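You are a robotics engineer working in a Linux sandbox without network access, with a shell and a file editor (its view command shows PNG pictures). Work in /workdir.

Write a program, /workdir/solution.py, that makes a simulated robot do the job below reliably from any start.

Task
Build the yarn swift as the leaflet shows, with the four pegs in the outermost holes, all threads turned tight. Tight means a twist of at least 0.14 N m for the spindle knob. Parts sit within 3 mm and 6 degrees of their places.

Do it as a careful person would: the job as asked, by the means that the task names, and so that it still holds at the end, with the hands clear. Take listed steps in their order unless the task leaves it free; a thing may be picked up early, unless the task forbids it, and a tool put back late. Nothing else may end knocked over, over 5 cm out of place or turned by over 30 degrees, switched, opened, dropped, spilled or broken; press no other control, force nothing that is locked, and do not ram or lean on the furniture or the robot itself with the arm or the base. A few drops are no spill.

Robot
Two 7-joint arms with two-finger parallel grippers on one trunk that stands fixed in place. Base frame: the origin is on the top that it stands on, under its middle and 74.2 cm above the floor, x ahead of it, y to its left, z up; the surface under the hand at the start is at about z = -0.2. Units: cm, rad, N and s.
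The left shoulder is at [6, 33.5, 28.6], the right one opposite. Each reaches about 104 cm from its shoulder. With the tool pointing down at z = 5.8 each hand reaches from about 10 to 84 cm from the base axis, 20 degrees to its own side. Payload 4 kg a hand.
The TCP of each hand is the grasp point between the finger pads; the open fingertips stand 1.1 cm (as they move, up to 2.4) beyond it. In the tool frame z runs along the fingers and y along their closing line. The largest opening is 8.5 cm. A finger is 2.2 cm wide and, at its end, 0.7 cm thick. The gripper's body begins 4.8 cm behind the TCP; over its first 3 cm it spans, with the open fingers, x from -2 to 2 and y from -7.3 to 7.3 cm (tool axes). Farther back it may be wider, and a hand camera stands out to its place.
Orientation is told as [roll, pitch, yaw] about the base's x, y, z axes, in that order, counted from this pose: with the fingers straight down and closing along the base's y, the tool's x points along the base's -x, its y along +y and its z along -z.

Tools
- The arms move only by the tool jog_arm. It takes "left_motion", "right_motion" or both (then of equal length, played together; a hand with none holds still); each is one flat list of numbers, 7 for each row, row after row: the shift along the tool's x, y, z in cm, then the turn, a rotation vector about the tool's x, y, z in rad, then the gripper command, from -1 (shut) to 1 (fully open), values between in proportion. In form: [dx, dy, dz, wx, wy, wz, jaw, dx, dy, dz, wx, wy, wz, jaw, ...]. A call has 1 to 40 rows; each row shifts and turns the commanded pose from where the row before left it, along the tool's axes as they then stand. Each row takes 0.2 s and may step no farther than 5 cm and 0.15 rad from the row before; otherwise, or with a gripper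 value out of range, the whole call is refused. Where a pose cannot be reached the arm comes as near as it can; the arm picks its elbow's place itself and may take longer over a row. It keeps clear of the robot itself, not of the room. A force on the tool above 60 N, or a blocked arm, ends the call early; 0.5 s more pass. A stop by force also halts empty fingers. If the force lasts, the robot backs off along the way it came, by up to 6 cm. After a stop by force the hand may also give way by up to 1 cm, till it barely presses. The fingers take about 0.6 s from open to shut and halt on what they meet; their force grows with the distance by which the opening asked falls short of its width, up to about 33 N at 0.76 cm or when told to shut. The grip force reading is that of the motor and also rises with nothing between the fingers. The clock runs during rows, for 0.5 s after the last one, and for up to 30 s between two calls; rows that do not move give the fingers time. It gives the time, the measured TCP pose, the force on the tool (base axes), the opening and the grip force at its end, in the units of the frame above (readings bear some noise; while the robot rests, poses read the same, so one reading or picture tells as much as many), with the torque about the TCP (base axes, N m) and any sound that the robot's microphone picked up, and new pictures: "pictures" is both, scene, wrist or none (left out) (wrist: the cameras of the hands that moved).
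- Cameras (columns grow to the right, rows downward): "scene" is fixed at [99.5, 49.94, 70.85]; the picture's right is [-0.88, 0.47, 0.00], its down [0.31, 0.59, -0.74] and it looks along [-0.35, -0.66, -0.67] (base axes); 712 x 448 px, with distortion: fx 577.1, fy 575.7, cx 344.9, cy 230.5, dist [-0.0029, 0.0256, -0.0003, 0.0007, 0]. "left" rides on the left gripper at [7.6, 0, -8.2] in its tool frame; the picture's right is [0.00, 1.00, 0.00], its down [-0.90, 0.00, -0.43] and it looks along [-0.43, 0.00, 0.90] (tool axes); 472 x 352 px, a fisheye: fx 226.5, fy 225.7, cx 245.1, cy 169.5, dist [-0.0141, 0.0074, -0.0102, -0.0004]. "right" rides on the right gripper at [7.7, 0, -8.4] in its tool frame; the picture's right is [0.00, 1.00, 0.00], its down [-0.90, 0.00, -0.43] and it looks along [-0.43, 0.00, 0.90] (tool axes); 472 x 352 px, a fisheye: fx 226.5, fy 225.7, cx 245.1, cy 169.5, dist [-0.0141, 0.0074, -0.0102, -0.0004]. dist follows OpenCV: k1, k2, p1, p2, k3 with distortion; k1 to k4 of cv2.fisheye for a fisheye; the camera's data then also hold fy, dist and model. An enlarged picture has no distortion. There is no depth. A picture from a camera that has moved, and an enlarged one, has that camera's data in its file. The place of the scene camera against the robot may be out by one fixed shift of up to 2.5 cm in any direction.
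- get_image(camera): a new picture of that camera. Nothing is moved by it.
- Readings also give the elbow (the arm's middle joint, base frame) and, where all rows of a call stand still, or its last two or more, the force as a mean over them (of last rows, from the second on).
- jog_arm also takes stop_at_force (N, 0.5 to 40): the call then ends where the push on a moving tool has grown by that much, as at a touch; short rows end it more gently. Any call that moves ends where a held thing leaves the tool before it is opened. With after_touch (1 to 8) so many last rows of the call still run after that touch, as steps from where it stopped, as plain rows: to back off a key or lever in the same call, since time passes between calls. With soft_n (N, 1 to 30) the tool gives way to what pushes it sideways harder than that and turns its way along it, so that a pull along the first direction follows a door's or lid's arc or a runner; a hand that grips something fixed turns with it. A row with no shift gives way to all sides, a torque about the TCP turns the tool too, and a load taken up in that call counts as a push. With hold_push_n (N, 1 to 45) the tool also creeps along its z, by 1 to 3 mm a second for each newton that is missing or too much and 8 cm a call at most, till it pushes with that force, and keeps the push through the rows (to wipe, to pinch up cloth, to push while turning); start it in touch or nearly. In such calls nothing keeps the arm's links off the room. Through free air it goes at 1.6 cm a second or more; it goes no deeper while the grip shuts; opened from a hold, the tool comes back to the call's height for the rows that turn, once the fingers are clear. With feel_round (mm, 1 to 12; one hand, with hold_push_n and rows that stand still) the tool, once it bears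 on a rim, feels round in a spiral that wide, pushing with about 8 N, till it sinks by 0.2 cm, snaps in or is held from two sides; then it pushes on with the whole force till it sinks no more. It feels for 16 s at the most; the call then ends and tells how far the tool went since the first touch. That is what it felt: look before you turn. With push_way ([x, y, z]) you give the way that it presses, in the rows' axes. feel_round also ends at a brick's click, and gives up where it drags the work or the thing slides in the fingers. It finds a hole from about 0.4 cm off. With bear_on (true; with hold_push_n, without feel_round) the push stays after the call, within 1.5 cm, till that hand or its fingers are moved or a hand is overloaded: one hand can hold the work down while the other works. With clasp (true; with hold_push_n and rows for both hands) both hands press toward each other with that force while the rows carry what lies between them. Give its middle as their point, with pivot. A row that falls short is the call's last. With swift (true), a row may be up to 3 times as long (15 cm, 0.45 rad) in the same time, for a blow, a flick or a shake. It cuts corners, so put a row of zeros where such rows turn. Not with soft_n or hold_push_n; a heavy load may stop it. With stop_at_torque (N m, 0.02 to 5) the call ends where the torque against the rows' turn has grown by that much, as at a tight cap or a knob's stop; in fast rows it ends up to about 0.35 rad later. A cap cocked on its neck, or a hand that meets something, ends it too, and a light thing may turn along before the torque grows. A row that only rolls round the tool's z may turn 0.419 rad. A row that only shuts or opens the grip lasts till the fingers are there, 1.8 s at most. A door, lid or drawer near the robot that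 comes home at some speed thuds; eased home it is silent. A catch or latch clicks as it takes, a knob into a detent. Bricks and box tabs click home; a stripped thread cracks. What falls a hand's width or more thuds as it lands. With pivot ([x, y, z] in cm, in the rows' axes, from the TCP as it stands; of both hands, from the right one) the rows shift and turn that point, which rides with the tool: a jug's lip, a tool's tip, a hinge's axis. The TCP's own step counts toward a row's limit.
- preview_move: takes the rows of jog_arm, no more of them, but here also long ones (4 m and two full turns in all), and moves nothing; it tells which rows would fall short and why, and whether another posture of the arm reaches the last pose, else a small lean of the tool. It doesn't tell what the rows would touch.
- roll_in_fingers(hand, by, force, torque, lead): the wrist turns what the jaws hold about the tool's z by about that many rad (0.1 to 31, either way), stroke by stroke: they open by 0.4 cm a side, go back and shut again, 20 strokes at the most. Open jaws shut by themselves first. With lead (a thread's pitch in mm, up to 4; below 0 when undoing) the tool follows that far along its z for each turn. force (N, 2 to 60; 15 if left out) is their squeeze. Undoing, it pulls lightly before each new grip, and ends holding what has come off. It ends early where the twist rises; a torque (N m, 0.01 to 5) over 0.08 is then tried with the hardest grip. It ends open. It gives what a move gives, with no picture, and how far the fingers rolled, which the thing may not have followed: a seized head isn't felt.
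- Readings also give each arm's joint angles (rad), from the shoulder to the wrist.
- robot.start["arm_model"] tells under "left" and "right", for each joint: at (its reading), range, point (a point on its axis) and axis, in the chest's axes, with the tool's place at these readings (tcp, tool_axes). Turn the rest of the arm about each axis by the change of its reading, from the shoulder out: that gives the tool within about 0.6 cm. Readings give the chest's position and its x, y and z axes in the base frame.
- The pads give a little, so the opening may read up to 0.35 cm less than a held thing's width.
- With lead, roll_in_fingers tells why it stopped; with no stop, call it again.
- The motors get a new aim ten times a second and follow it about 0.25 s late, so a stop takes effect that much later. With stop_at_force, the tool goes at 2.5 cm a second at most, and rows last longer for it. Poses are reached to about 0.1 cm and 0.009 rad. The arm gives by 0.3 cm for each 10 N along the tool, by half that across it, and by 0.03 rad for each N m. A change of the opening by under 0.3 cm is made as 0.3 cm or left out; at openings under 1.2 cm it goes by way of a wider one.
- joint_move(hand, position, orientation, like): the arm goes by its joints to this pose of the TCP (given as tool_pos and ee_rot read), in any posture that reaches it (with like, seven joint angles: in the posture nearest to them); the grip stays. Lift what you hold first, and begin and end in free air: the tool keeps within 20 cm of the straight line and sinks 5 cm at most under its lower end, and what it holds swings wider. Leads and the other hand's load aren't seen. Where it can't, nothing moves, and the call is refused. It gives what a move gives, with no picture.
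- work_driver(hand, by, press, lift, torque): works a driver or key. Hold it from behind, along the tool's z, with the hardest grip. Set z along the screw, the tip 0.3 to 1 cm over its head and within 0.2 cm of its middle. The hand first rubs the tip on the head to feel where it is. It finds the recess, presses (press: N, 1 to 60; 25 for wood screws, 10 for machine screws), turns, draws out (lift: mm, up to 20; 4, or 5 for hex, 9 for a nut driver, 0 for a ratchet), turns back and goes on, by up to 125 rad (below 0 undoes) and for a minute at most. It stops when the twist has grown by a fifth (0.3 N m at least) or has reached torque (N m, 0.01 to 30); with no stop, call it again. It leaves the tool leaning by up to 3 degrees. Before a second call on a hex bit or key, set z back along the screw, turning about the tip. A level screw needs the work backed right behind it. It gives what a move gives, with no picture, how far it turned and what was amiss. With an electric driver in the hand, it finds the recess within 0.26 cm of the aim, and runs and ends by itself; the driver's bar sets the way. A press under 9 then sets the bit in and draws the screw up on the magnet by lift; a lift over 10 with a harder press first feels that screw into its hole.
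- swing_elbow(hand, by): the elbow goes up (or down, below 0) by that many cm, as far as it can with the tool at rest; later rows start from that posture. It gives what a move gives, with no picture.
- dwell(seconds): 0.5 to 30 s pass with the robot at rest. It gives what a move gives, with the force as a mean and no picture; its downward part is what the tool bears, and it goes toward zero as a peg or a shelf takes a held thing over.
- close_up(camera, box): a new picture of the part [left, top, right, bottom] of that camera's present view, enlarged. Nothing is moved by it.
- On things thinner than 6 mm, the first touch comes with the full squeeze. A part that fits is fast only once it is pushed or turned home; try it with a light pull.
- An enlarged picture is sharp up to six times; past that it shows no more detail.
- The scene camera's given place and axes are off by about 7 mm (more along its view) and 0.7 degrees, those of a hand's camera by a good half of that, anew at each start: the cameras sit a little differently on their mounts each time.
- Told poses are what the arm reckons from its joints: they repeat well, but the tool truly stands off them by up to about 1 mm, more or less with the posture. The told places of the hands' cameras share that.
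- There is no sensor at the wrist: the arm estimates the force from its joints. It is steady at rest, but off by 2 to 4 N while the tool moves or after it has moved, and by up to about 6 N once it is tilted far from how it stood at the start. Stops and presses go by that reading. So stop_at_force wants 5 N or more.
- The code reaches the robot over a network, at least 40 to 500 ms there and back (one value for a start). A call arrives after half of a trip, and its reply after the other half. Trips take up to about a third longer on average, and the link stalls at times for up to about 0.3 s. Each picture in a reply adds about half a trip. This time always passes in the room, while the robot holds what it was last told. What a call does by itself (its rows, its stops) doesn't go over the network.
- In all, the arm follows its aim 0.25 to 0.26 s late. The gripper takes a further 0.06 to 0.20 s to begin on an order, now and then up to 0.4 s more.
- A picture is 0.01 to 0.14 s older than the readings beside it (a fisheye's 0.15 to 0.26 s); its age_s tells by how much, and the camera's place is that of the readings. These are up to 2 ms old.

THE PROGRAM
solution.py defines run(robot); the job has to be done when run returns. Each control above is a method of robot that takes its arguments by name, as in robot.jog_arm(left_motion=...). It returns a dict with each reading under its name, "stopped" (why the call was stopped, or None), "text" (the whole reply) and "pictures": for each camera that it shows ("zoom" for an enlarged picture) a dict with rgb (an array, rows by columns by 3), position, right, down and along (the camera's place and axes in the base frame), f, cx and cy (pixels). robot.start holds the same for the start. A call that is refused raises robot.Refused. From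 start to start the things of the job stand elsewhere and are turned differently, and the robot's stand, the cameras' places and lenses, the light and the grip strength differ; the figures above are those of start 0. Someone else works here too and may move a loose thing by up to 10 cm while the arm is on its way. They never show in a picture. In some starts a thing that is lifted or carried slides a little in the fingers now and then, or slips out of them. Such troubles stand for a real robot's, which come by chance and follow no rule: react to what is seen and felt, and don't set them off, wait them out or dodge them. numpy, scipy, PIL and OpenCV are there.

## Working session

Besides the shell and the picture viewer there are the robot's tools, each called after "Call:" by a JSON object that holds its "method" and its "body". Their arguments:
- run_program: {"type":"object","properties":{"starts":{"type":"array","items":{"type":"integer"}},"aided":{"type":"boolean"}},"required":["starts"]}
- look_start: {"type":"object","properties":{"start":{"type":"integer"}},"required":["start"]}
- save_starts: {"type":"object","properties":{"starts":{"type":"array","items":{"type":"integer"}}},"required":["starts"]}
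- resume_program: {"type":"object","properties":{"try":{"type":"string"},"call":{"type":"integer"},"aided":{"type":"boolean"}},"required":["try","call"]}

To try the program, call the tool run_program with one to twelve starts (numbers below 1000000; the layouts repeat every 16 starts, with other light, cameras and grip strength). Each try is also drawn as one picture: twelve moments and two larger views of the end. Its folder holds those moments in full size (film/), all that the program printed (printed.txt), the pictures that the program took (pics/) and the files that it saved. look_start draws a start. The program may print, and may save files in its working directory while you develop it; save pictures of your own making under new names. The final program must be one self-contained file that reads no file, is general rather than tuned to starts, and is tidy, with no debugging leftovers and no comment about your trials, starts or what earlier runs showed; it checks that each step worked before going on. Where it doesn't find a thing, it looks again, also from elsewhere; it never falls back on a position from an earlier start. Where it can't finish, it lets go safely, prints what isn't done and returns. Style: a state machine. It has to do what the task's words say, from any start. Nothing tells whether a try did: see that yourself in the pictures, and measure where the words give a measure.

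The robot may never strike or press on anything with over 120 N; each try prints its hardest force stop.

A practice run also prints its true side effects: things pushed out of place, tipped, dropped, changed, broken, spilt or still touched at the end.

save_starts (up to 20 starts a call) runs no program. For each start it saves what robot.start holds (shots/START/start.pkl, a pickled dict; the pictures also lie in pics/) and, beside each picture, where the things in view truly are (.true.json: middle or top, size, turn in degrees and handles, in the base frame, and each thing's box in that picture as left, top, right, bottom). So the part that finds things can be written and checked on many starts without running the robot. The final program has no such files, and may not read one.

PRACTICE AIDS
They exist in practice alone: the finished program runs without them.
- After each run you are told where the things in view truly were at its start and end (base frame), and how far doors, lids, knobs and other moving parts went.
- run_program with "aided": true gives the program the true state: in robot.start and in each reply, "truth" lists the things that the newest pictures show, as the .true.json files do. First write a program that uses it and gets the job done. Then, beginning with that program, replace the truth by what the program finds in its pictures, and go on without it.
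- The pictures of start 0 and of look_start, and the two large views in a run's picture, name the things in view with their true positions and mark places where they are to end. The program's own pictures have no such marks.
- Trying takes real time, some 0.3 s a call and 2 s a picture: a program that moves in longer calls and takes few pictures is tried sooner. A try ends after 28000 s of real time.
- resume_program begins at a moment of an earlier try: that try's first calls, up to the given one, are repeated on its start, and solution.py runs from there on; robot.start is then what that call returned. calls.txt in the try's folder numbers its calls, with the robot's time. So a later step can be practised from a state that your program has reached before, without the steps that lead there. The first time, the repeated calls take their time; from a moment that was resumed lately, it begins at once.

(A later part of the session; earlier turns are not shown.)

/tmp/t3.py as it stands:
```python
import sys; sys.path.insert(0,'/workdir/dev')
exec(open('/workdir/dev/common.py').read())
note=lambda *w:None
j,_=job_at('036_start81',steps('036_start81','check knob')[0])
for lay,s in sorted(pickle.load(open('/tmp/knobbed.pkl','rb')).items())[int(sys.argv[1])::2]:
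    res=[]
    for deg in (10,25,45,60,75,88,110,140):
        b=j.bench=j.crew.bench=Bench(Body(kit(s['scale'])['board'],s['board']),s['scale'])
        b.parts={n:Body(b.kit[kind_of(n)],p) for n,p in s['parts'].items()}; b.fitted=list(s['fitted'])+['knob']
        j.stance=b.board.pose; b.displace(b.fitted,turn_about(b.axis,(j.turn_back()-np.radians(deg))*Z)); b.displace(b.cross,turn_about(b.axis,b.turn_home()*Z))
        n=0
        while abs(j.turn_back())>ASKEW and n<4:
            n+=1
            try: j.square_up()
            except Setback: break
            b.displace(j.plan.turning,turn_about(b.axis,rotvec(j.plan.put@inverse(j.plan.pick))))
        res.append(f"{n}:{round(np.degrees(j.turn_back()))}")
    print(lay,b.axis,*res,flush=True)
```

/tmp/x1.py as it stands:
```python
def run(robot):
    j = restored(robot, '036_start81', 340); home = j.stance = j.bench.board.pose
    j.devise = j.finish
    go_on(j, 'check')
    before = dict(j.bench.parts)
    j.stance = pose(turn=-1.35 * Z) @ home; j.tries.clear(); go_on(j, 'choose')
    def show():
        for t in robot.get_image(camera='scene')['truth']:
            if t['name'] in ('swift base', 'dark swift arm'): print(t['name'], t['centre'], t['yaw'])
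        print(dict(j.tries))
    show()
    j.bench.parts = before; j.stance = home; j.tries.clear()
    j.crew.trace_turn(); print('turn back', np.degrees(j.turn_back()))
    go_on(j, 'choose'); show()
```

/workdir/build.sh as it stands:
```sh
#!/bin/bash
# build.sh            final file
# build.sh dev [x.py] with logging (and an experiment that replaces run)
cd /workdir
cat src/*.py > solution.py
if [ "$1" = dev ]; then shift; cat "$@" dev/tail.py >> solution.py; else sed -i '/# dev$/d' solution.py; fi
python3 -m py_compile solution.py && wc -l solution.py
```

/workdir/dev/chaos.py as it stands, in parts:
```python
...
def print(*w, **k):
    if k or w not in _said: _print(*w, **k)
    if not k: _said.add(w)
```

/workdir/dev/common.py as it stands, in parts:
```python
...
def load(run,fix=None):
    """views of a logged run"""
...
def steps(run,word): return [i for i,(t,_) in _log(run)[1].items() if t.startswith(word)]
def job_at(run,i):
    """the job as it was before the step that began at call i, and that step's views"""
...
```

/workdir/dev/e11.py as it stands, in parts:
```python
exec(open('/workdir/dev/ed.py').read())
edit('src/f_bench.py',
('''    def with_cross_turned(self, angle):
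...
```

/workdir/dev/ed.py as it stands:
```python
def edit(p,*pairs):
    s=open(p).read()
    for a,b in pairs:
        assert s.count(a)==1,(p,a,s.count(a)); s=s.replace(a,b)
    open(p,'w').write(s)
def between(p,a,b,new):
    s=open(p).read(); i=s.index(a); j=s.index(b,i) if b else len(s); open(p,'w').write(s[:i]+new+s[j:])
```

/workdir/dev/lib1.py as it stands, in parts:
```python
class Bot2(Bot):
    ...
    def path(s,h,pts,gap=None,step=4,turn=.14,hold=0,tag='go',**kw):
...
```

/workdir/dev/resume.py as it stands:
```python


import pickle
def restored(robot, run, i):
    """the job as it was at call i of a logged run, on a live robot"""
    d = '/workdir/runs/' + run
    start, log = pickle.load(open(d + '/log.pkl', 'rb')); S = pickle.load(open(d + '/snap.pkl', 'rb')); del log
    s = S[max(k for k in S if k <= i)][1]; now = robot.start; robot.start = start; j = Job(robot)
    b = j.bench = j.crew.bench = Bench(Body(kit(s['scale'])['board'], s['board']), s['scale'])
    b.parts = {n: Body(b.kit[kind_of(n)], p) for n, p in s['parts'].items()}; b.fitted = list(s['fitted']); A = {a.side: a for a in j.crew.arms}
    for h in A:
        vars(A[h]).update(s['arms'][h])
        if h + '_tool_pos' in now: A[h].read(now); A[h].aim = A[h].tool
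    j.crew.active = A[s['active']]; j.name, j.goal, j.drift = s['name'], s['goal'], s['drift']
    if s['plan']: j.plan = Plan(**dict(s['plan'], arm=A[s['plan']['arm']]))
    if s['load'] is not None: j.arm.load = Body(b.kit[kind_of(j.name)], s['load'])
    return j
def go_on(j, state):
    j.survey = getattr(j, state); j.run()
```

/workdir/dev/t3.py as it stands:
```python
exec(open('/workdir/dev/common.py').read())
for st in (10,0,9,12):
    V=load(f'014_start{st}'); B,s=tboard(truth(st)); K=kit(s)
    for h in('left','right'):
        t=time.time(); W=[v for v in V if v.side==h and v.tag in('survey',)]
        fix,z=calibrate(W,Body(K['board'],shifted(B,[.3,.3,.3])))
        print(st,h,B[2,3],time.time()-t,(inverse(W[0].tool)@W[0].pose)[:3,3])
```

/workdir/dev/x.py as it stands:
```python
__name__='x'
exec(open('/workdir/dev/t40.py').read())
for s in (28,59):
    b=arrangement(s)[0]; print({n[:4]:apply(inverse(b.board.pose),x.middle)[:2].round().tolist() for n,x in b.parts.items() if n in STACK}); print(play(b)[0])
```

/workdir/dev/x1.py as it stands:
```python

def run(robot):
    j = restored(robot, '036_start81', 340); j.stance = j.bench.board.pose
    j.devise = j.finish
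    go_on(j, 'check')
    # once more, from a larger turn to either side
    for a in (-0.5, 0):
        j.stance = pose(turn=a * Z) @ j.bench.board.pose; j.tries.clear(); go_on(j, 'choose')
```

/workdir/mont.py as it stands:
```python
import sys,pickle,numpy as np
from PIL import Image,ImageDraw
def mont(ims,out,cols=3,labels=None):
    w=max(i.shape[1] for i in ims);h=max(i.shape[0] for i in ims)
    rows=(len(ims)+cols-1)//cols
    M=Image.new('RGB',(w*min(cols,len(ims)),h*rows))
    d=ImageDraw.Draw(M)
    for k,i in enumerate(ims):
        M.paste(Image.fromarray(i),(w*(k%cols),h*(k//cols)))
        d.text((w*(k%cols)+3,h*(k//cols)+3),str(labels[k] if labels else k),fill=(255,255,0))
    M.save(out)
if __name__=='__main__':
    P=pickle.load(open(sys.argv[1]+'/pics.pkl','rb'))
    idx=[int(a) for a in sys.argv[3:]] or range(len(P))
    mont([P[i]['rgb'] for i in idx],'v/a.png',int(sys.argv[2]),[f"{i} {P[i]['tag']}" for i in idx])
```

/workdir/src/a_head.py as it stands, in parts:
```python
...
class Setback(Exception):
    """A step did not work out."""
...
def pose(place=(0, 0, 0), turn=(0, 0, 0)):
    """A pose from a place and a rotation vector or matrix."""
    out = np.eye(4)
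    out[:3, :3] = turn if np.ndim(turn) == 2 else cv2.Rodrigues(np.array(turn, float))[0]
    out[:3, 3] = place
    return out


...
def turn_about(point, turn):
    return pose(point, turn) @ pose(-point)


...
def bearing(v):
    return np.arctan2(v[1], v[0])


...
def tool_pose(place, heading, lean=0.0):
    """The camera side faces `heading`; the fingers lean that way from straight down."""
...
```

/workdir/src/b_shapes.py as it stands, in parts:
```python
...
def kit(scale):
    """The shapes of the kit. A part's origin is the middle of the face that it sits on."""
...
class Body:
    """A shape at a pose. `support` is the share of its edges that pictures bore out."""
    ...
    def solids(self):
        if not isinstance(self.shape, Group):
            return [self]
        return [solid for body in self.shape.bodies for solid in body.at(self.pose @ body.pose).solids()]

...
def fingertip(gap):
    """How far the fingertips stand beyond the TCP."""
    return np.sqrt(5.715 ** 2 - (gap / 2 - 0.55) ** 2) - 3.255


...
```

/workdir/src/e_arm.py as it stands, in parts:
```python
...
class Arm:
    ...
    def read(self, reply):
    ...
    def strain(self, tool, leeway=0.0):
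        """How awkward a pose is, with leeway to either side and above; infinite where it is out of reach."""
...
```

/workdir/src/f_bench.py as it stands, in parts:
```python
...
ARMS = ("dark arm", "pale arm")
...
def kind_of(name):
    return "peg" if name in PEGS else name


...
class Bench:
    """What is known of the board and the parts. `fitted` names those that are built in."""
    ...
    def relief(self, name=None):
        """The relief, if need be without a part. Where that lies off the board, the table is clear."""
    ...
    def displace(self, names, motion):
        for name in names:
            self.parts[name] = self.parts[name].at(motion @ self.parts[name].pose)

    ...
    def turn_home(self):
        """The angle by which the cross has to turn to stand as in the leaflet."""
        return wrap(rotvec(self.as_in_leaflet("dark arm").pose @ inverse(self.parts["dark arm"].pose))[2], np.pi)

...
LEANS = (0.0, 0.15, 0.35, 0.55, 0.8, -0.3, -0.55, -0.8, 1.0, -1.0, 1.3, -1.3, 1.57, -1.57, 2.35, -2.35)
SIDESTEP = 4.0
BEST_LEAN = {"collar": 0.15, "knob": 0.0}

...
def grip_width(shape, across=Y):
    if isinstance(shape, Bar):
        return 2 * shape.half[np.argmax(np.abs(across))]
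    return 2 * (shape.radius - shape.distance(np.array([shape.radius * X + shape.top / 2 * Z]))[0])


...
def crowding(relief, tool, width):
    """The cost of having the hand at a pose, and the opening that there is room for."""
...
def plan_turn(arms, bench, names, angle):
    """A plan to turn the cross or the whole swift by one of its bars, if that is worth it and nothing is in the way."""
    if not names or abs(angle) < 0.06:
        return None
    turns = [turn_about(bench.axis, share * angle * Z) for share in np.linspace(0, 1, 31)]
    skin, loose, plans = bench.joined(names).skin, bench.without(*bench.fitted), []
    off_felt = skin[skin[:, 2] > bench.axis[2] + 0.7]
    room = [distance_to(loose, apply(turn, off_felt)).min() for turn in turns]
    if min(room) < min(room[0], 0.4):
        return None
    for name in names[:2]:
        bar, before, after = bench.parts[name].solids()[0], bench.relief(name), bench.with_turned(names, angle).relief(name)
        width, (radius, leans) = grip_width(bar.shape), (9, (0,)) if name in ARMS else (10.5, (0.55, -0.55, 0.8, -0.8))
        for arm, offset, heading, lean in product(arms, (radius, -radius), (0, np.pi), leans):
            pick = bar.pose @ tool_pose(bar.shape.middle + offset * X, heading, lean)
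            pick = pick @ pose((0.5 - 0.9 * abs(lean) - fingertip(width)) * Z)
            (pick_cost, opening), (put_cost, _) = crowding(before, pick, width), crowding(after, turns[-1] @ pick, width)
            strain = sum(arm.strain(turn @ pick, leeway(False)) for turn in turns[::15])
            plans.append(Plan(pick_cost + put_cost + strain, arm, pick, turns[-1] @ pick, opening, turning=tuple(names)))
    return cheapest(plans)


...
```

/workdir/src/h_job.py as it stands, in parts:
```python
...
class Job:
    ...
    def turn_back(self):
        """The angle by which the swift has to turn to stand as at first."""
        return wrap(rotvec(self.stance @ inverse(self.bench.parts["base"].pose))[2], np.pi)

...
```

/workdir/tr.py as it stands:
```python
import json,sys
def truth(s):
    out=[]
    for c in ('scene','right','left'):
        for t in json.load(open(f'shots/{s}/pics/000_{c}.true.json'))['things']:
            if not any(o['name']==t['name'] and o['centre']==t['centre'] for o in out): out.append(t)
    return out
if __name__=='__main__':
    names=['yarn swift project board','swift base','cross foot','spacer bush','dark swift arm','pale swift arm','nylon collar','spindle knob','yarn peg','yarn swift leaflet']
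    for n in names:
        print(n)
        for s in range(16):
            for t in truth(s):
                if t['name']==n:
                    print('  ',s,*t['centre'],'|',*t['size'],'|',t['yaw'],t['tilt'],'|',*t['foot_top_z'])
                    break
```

```bash
cd /workdir && cat > /tmp/e2.py <<'EOF'
import sys; sys.path.insert(0,'dev')
from ed import *
between('src/h_job.py', '''        arms, bench, self.name = self.crew.arms, self.bench, "base"
''', '''        if not self.plan:
            raise Setback("it can't be turned back")''', '''        arms, bench, self.name = self.crew.arms, self.bench, "base"
        plans = (plan_turn(arms, bench, bench.fitted, share * self.turn_back()) for share in (1, 0.7, 0.5, 0.35, 0.2))
        self.plan = next(filter(None, plans), None) or plan_turn(arms, bench, bench.cross, bench.turn_home())
''')
EOF
python3 /tmp/e2.py; grep -n "def square_up" -A10 src/h_job.py; export OMP_NUM_THREADS=1 OPENBLAS_NUM_THREADS=1; time (python3 /tmp/t3.py 0 > /tmp/o0 & python3 /tmp/t3.py 1 > /tmp/o1; wait); cat /tmp/o0 /tmp/o1
```

```text
69:    def square_up(self):
70-        """Where the swift has turned along with the tight knob, turn it back by a foot that the cross leaves free."""
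71-        arms, bench, self.name = self.crew.arms, self.bench, "base"
72-        plans = (plan_turn(arms, bench, bench.fitted, share * self.turn_back()) for share in (1, 0.7, 0.5, 0.35, 0.2))
73-        self.plan = next(filter(None, plans), None) or plan_turn(arms, bench, bench.cross, bench.turn_home())
74-        if not self.plan:
75-            raise Setback("it can't be turned back")
76-        return self.turn
77-
78-    def uncover(self):
79-        """A part that can't be seen may lie under the cross."""
0 [56.964  2.727  0.671] 1:0 1:0 1:0 1:0 2:0 2:0 2:0 2:0
2 [59.609 19.115  0.114] 1:0 1:0 1:0 1:60 2:60 2:70 2:-35 1:-40
4 [55.177 20.945  0.551] 1:0 1:0 1:0 1:0 1:75 2:70 2:-35 2:-32
6 [58.782 13.711  0.203] 1:0 1:0 1:0 1:0 2:0 2:0 2:-35 2:0
8 [60.303 15.627 -0.061] 1:0 1:0 1:0 1:60 1:75 2:70 2:-35 2:-32
10 [59.575 11.744  0.188] 1:0 1:0 1:0 1:0 2:0 2:0 2:-35 2:0
12 [55.964 24.379  0.412] 1:0 1:0 1:0 1:60 1:75 2:70 2:-35 2:-32
14 [58.104  2.099  0.687] 1:0 1:0 1:0 1:60 2:60 2:0 2:0 1:0
1 [57.508 12.516  0.164] 1:0 1:0 1:0 1:60 2:60 2:0 2:0 2:0
3 [60.548 21.964 -0.027] 1:0 1:0 1:0 1:60 1:75 2:70 2:-35 2:-32
5 [59.01  23.922  0.529] 1:0 1:0 1:0 1:0 1:75 2:70 3:-28 2:-32
7 [55.934  6.452  0.659] 1:0 1:0 1:0 1:60 2:60 2:0 2:0 2:0
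9 [39.071  3.581  0.828] 1:0 1:0 1:0 1:0 1:0 2:0 2:0 1:0
11 [55.192 10.704  0.101] 1:0 1:0 1:0 1:0 2:0 2:0 2:0 2:0
13 [58.013 15.805  0.547] 1:0 1:0 1:0 1:60 2:60 2:0 2:-35 2:0
15 [54.916 20.988  0.412] 1:0 1:0 1:0 1:0 1:75 2:70 3:-28 2:-32
real	0m34.136s
user	0m56.490s
sys	0m10.038s
```

```bash
cd /workdir && cat > /tmp/t4.py <<'EOF'
import sys; sys.path.insert(0,'/workdir/dev')
exec(open('/workdir/dev/common.py').read())
note=lambda *w:None
j,_=job_at('036_start81',steps('036_start81','check knob')[0])
K=pickle.load(open('/tmp/knobbed.pkl','rb'))
for lay in (3,12,7):
    s=K[lay]; deg=62
    b=j.bench=j.crew.bench=Bench(Body(kit(s['scale'])['board'],s['board']),s['scale'])
    b.parts={n:Body(b.kit[kind_of(n)],p) for n,p in s['parts'].items()}; b.fitted=list(s['fitted'])+['knob']
    j.stance=b.board.pose; b.displace(b.fitted,turn_about(b.axis,(j.turn_back()-np.radians(deg))*Z)); b.displace(b.cross,turn_about(b.axis,b.turn_home()*Z))
    print('layout',lay,b.axis,b.scale,b.kit['cross foot'].half)
    for name in b.fitted[:2]:
        bar,before=b.parts[name].solids()[0],b.relief(name); width=grip_width(bar.shape)
        for sg in(1,-1):
            print(' foot towards',round(np.degrees(bearing(sg*bar.pose[:3,0]))))
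            for r in (10.5,):
              for heading in(0,np.pi):
                row=[]
                for lean in (0,.2,.35,.45,.55,.8):
                    best=None
                    for l in (lean,-lean):
                        pick=bar.pose@tool_pose(bar.shape.middle+sg*r*X,heading,l); pick=pick@pose((.5-.9*abs(l)-fingertip(width))*Z)
                        if pick[:3,2]@(sg*bar.pose[:3,0])<=1e-6: best=pick
                    row.append(f"{lean}:{crowding(before,best,width)[0]:.1f}/{min(a.strain(best,1) for a in j.crew.arms):.1f}")
                print('   ',r,round(heading),*row)
EOF
python3 /tmp/t4.py
```

```text
layout 3 [60.548 21.964 -0.027] 0.9370953274001208 [12.182  1.687  0.937]
 foot towards -155
    10.5 0 0:inf/0.6 0.2:inf/0.5 0.35:inf/0.6 0.45:inf/0.4 0.55:inf/0.4 0.8:inf/0.3
    10.5 3 0:inf/0.1 0.2:inf/0.1 0.35:1.5/0.1 0.45:0.0/0.1 0.55:inf/0.1 0.8:inf/0.1
 foot towards 25
    10.5 0 0:inf/inf 0.2:inf/inf 0.35:1.5/inf 0.45:0.0/inf 0.55:0.0/inf 0.8:0.0/inf
    10.5 3 0:inf/0.0 0.2:inf/1.8 0.35:1.5/inf 0.45:0.0/inf 0.55:0.0/inf 0.8:0.0/inf
 foot towards 115
    10.5 0 0:inf/0.4 0.2:inf/0.4 0.35:inf/0.3 0.45:inf/0.3 0.55:inf/0.3 0.8:inf/0.2
    10.5 3 0:inf/0.1 0.2:inf/0.1 0.35:1.5/0.2 0.45:inf/0.2 0.55:inf/0.2 0.8:inf/0.3
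 foot towards -65
    10.5 0 0:inf/0.6 0.2:inf/inf 0.35:inf/inf 0.45:0.0/inf 0.55:0.0/inf 0.8:0.0/inf
    10.5 3 0:inf/0.1 0.2:inf/0.2 0.35:inf/4.5 0.45:0.0/inf 0.55:0.0/inf 0.8:0.0/inf
layout 12 [55.964 24.379  0.412] 0.9367641013162112 [12.178  1.686  0.937]
 foot towards -151
    10.5 0 0:inf/0.5 0.2:inf/0.6 0.35:inf/0.6 0.45:inf/0.4 0.55:inf/0.4 0.8:inf/0.3
    10.5 3 0:inf/0.1 0.2:inf/0.2 0.35:1.5/0.2 0.45:0.0/0.1 0.55:inf/0.1 0.8:inf/0.2
 foot towards 29
    10.5 0 0:inf/inf 0.2:inf/inf 0.35:inf/inf 0.45:0.0/inf 0.55:0.0/inf 0.8:0.0/inf
    10.5 3 0:inf/0.0 0.2:inf/0.0 0.35:inf/0.9 0.45:0.0/inf 0.55:0.0/inf 0.8:0.0/inf
 foot towards -61
    10.5 0 0:inf/0.1 0.2:inf/0.0 0.35:1.5/0.1 0.45:0.0/1.1 0.55:0.0/8.8 0.8:0.0/inf
    10.5 3 0:inf/0.6 0.2:inf/inf 0.35:1.5/inf 0.45:0.0/inf 0.55:0.0/inf 0.8:0.0/inf
 foot towards 119
    10.5 0 0:inf/0.1 0.2:inf/0.1 0.35:inf/0.2 0.45:inf/0.2 0.55:inf/0.2 0.8:inf/0.3
    10.5 3 0:inf/0.4 0.2:inf/0.4 0.35:inf/0.3 0.45:inf/0.3 0.55:inf/0.3 0.8:inf/0.2
layout 7 [55.934  6.452  0.659] 0.9314315199253905 [12.109  1.677  0.931]
 foot towards 33
    10.5 0 0:inf/0.1 0.2:inf/0.2 0.35:inf/1.8 0.45:0.0/inf 0.55:0.0/inf 0.8:0.0/inf
    10.5 3 0:inf/0.5 0.2:inf/0.6 0.35:inf/2.3 0.45:0.0/inf 0.55:0.0/inf 0.8:0.0/inf
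 foot towards -147
    10.5 0 0:inf/0.0 0.2:inf/0.0 0.35:inf/0.2 0.45:0.0/0.2 0.55:inf/0.2 0.8:inf/0.0
    10.5 3 0:inf/0.4 0.2:inf/0.3 0.35:inf/0.3 0.45:inf/0.3 0.55:inf/0.2 0.8:inf/0.2
 foot towards -57
    10.5 0 0:inf/0.0 0.2:inf/0.2 0.35:1.5/0.2 0.45:0.0/0.2 0.55:0.0/0.3 0.8:0.0/7.3
    10.5 3 0:inf/0.3 0.2:inf/0.3 0.35:1.5/0.3 0.45:0.0/0.4 0.55:0.0/0.5 0.8:0.0/7.5
 foot towards 123
    10.5 0 0:inf/0.0 0.2:inf/0.1 0.35:1.5/0.4 0.45:inf/0.3 0.55:inf/0.1 0.8:inf/0.1
    10.5 3 0:inf/0.2 0.2:inf/0.4 0.35:inf/0.9 0.45:inf/0.7 0.55:inf/0.5 0.8:inf/0.4
```

```bash
cd /workdir && cat > /tmp/e3.py <<'EOF'
import sys; sys.path.insert(0,'dev')
from ed import *
edit('src/f_bench.py', ('''        width, (radius, leans) = grip_width(bar.shape), (9, (0,)) if name in ARMS else (10.5, (0.55, -0.55, 0.8, -0.8))
''', '''        width, (radius, leans) = grip_width(bar.shape), (9, (0,)) if name in ARMS else (10.5, LEANS_AT_FOOT)
'''), ('''SIDESTEP = 4.0
''', '''LEANS_AT_FOOT = (0.45, -0.45, 0.55, -0.55, 0.8, -0.8)
SIDESTEP = 4.0
'''))
EOF
python3 /tmp/e3.py; export OMP_NUM_THREADS=1 OPENBLAS_NUM_THREADS=1; time (python3 /tmp/t3.py 0 > /tmp/o0 & python3 /tmp/t3.py 1 > /tmp/o1; wait); cat /tmp/o0 /tmp/o1
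```

```text
0 [56.964  2.727  0.671] 1:0 1:0 1:0 1:0 1:0 1:0 1:0 1:0
2 [59.609 19.115  0.114] 1:0 1:0 1:0 1:0 2:0 2:0 2:0 2:0
4 [55.177 20.945  0.551] 1:0 1:0 1:0 1:0 1:0 1:0 1:0 1:0
6 [58.782 13.711  0.203] 1:0 1:0 1:0 1:0 1:0 1:0 1:0 1:0
8 [60.303 15.627 -0.061] 1:0 1:0 1:0 1:0 1:0 1:0 1:0 1:0
10 [59.575 11.744  0.188] 1:0 1:0 1:0 1:0 1:0 1:0 1:0 1:0
12 [55.964 24.379  0.412] 1:0 1:0 1:0 1:0 1:0 1:0 1:0 1:0
14 [58.104  2.099  0.687] 1:0 1:0 1:0 1:0 1:0 1:0 1:0 1:0
1 [57.508 12.516  0.164] 1:0 1:0 1:0 1:0 1:0 1:0 1:0 1:0
3 [60.548 21.964 -0.027] 1:0 1:0 1:0 1:0 1:0 1:0 1:0 1:0
5 [59.01  23.922  0.529] 1:0 1:0 1:0 1:0 1:0 1:0 1:0 1:0
7 [55.934  6.452  0.659] 1:0 1:0 1:0 1:0 1:0 2:0 1:0 1:0
9 [39.071  3.581  0.828] 1:0 1:0 1:0 1:0 1:0 1:0 1:0 1:0
11 [55.192 10.704  0.101] 1:0 1:0 1:0 1:0 1:0 1:0 1:0 1:0
13 [58.013 15.805  0.547] 1:0 1:0 1:0 1:0 1:0 2:0 2:0 2:0
15 [54.916 20.988  0.412] 1:0 1:0 1:0 1:0 1:0 1:0 1:0 1:0
real	0m12.438s
user	0m21.066s
sys	0m2.984s
```

```bash
cd /workdir && ./build.sh dev dev/resume.py /tmp/x1.py
```

```text
2211 solution.py
```

Call:
{"method": "resume_program", "body": {"try": "036_start81", "call": 339, "aided": true}}

```text
start 81: the program ran to its end; ended at 1072 s after 83 calls; force stops 0; side effects: none; picture: runs/065_start81/film.png
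truly, at the start (base frame, cm): cross foot middle [69.9, -28.3, 1.2], turned 78.0 degrees; spacer bush middle [56.2, -13.5, 1.5], turned -63.0 degrees; dark swift arm middle [50.8, -20.2, 1.2], turned 86.0 degrees; pale swift arm middle [43.7, -19.7, 1.2], turned 86.0 degrees; nylon collar middle [56.9, -6.3, 0.7], turned -49.0 degrees; yarn peg middle [68.7, 32.6, 5.9], turned 86.0 degrees; yarn peg middle [62.1, 33.0, 5.9], turned 86.0 degrees; yarn peg middle [55.5, 33.5, 5.9], turned 86.0 degrees; yarn peg middle [49.0, 34.0, 5.9], turned 86.0 degrees; spindle knob middle [72.1, -11.0, 1.0], turned 67.0 degrees; duster middle [42.7, 55.3, 0.8], its own corners [[48.3, 52.9, 0.5], [48.3, 61.1, -0.7], [34.2, 49.4, -0.7], [38.9, 41.8, -0.5]], 32% lying open; yarn swift leaflet middle [23.3, -4.4, 12.8], turned 90.0 degrees; yarn swift project board middle [56.4, -1.7, 0.7], turned 86.0 degrees
truly, at the end (base frame, cm): cross foot middle [58.2, 12.4, 1.2], turned -6.0 degrees; spacer bush middle [58.2, 12.4, 3.4], turned -2.0 degrees; dark swift arm middle [58.2, 12.5, 5.7], turned 128.0 degrees; pale swift arm middle [58.2, 12.5, 5.7], turned 38.0 degrees; nylon collar middle [58.2, 12.4, 7.1], turned -38.0 degrees; yarn peg middle [68.7, 32.5, 5.9], turned 86.0 degrees; yarn peg middle [62.2, 33.0, 5.9], turned 86.0 degrees; yarn peg middle [55.6, 33.5, 5.9], turned 86.0 degrees; yarn peg middle [49.0, 33.9, 5.9], turned 86.0 degrees; spindle knob middle [58.2, 12.4, 8.8], turned 92.0 degrees; duster middle [42.7, 55.3, 0.8], its own corners [[48.3, 52.9, 0.5], [48.3, 61.1, -0.7], [34.2, 49.4, -0.7], [38.9, 41.8, -0.5]], 32% lying open; purple band t-shirt middle [33.7, -59.8, 3.6], its own corners (two of the hem, then the upper outer ends) [[46.7, -60.7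, -0.3], [32.7, -62.2, -0.6], [44.8, -48.3, -0.6], [41.1, -66.7, -0.6]], the middle of its top edge [21.1, -56.0, -0.2], 13% lying open
The swift is built.
The swift is built.
dark swift arm [58.0, 12.5, 5.7] 56.0
{'base': 1}
turn back 76.45655431739527
The swift is built.
dark swift arm [58.2, 12.5, 5.7] 128.0
{'base': 1}
real 295 cpu 43 calls 83 from 4610
```

```bash
cd /workdir && ./build.sh && awk 'length>130' solution.py | wc -l && grep -nE "note\(|# dev|pickle|open\(|truth" solution.py; python3 -m pyflakes solution.py 2>/dev/null; diff bak/solution_061.py solution.py; cp solution.py bak/solution_066.py; cp -r src bak/src_066
```

```text
2120 solution.py
0
1153:    def way_into_open(self, name):
1428:    body, relief, way, plans = bench.parts[name], bench.relief(name), bench.way_into_open(name), []
1224a1225
> LEANS_AT_FOOT = (0.45, -0.45, 0.55, -0.55, 0.8, -0.8)
1415c1416
<         width, (radius, leans) = grip_width(bar.shape), (9, (0,)) if name in ARMS else (10.5, (0.55, -0.55, 0.8, -0.8))
---
>         width, (radius, leans) = grip_width(bar.shape), (9, (0,)) if name in ARMS else (10.5, LEANS_AT_FOOT)
1601a1603,1617
>     def trace_turn(self):
>         """See how far the whole swift has turned. Only the arms' colours tell a quarter turn from none."""
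>         bench = self.bench
>         views = self.close_ups(bench.joined(bench.fitted))
>         found = self.motion(ARMS, views)
> 
>         def credit(motion):
>             arms = {name: bench.parts[name].at(motion @ bench.parts[name].pose) for name in ARMS}
>             return sum(colour_match(name, arm, views) for name, arm in arms.items())
> 
>         if found.support > 0.85 * SURE:
>             further = found.pose @ turn_about(bench.axis, -np.pi / 2 * Z)
>             bench.displace(bench.fitted, turn_about(bench.axis, rotvec(max(found.pose, further, key=credit))))
>         self.locate_swift()
> 
1685c1701
<         if self.bench.fitted[-1] == "knob" and abs(self.turn_back()) > ASKEW and self.tries["base"] < 3:
---
>         if self.bench.fitted[-1] == "knob" and abs(self.turn_back()) > ASKEW and self.tries["base"] < 4:
1695,1696c1711,1712
<         self.plan = (plan_turn(arms, bench, bench.fitted, self.turn_back())
<                      or plan_turn(arms, bench, bench.cross, bench.turn_home()))
---
>         plans = (plan_turn(arms, bench, bench.fitted, share * self.turn_back()) for share in (1, 0.7, 0.5, 0.35, 0.2))
>         self.plan = next(filter(None, plans), None) or plan_turn(arms, bench, bench.cross, bench.turn_home())
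1876c1892
<                 self.crew.locate_swift()
---
>                 self.crew.trace_turn()
```

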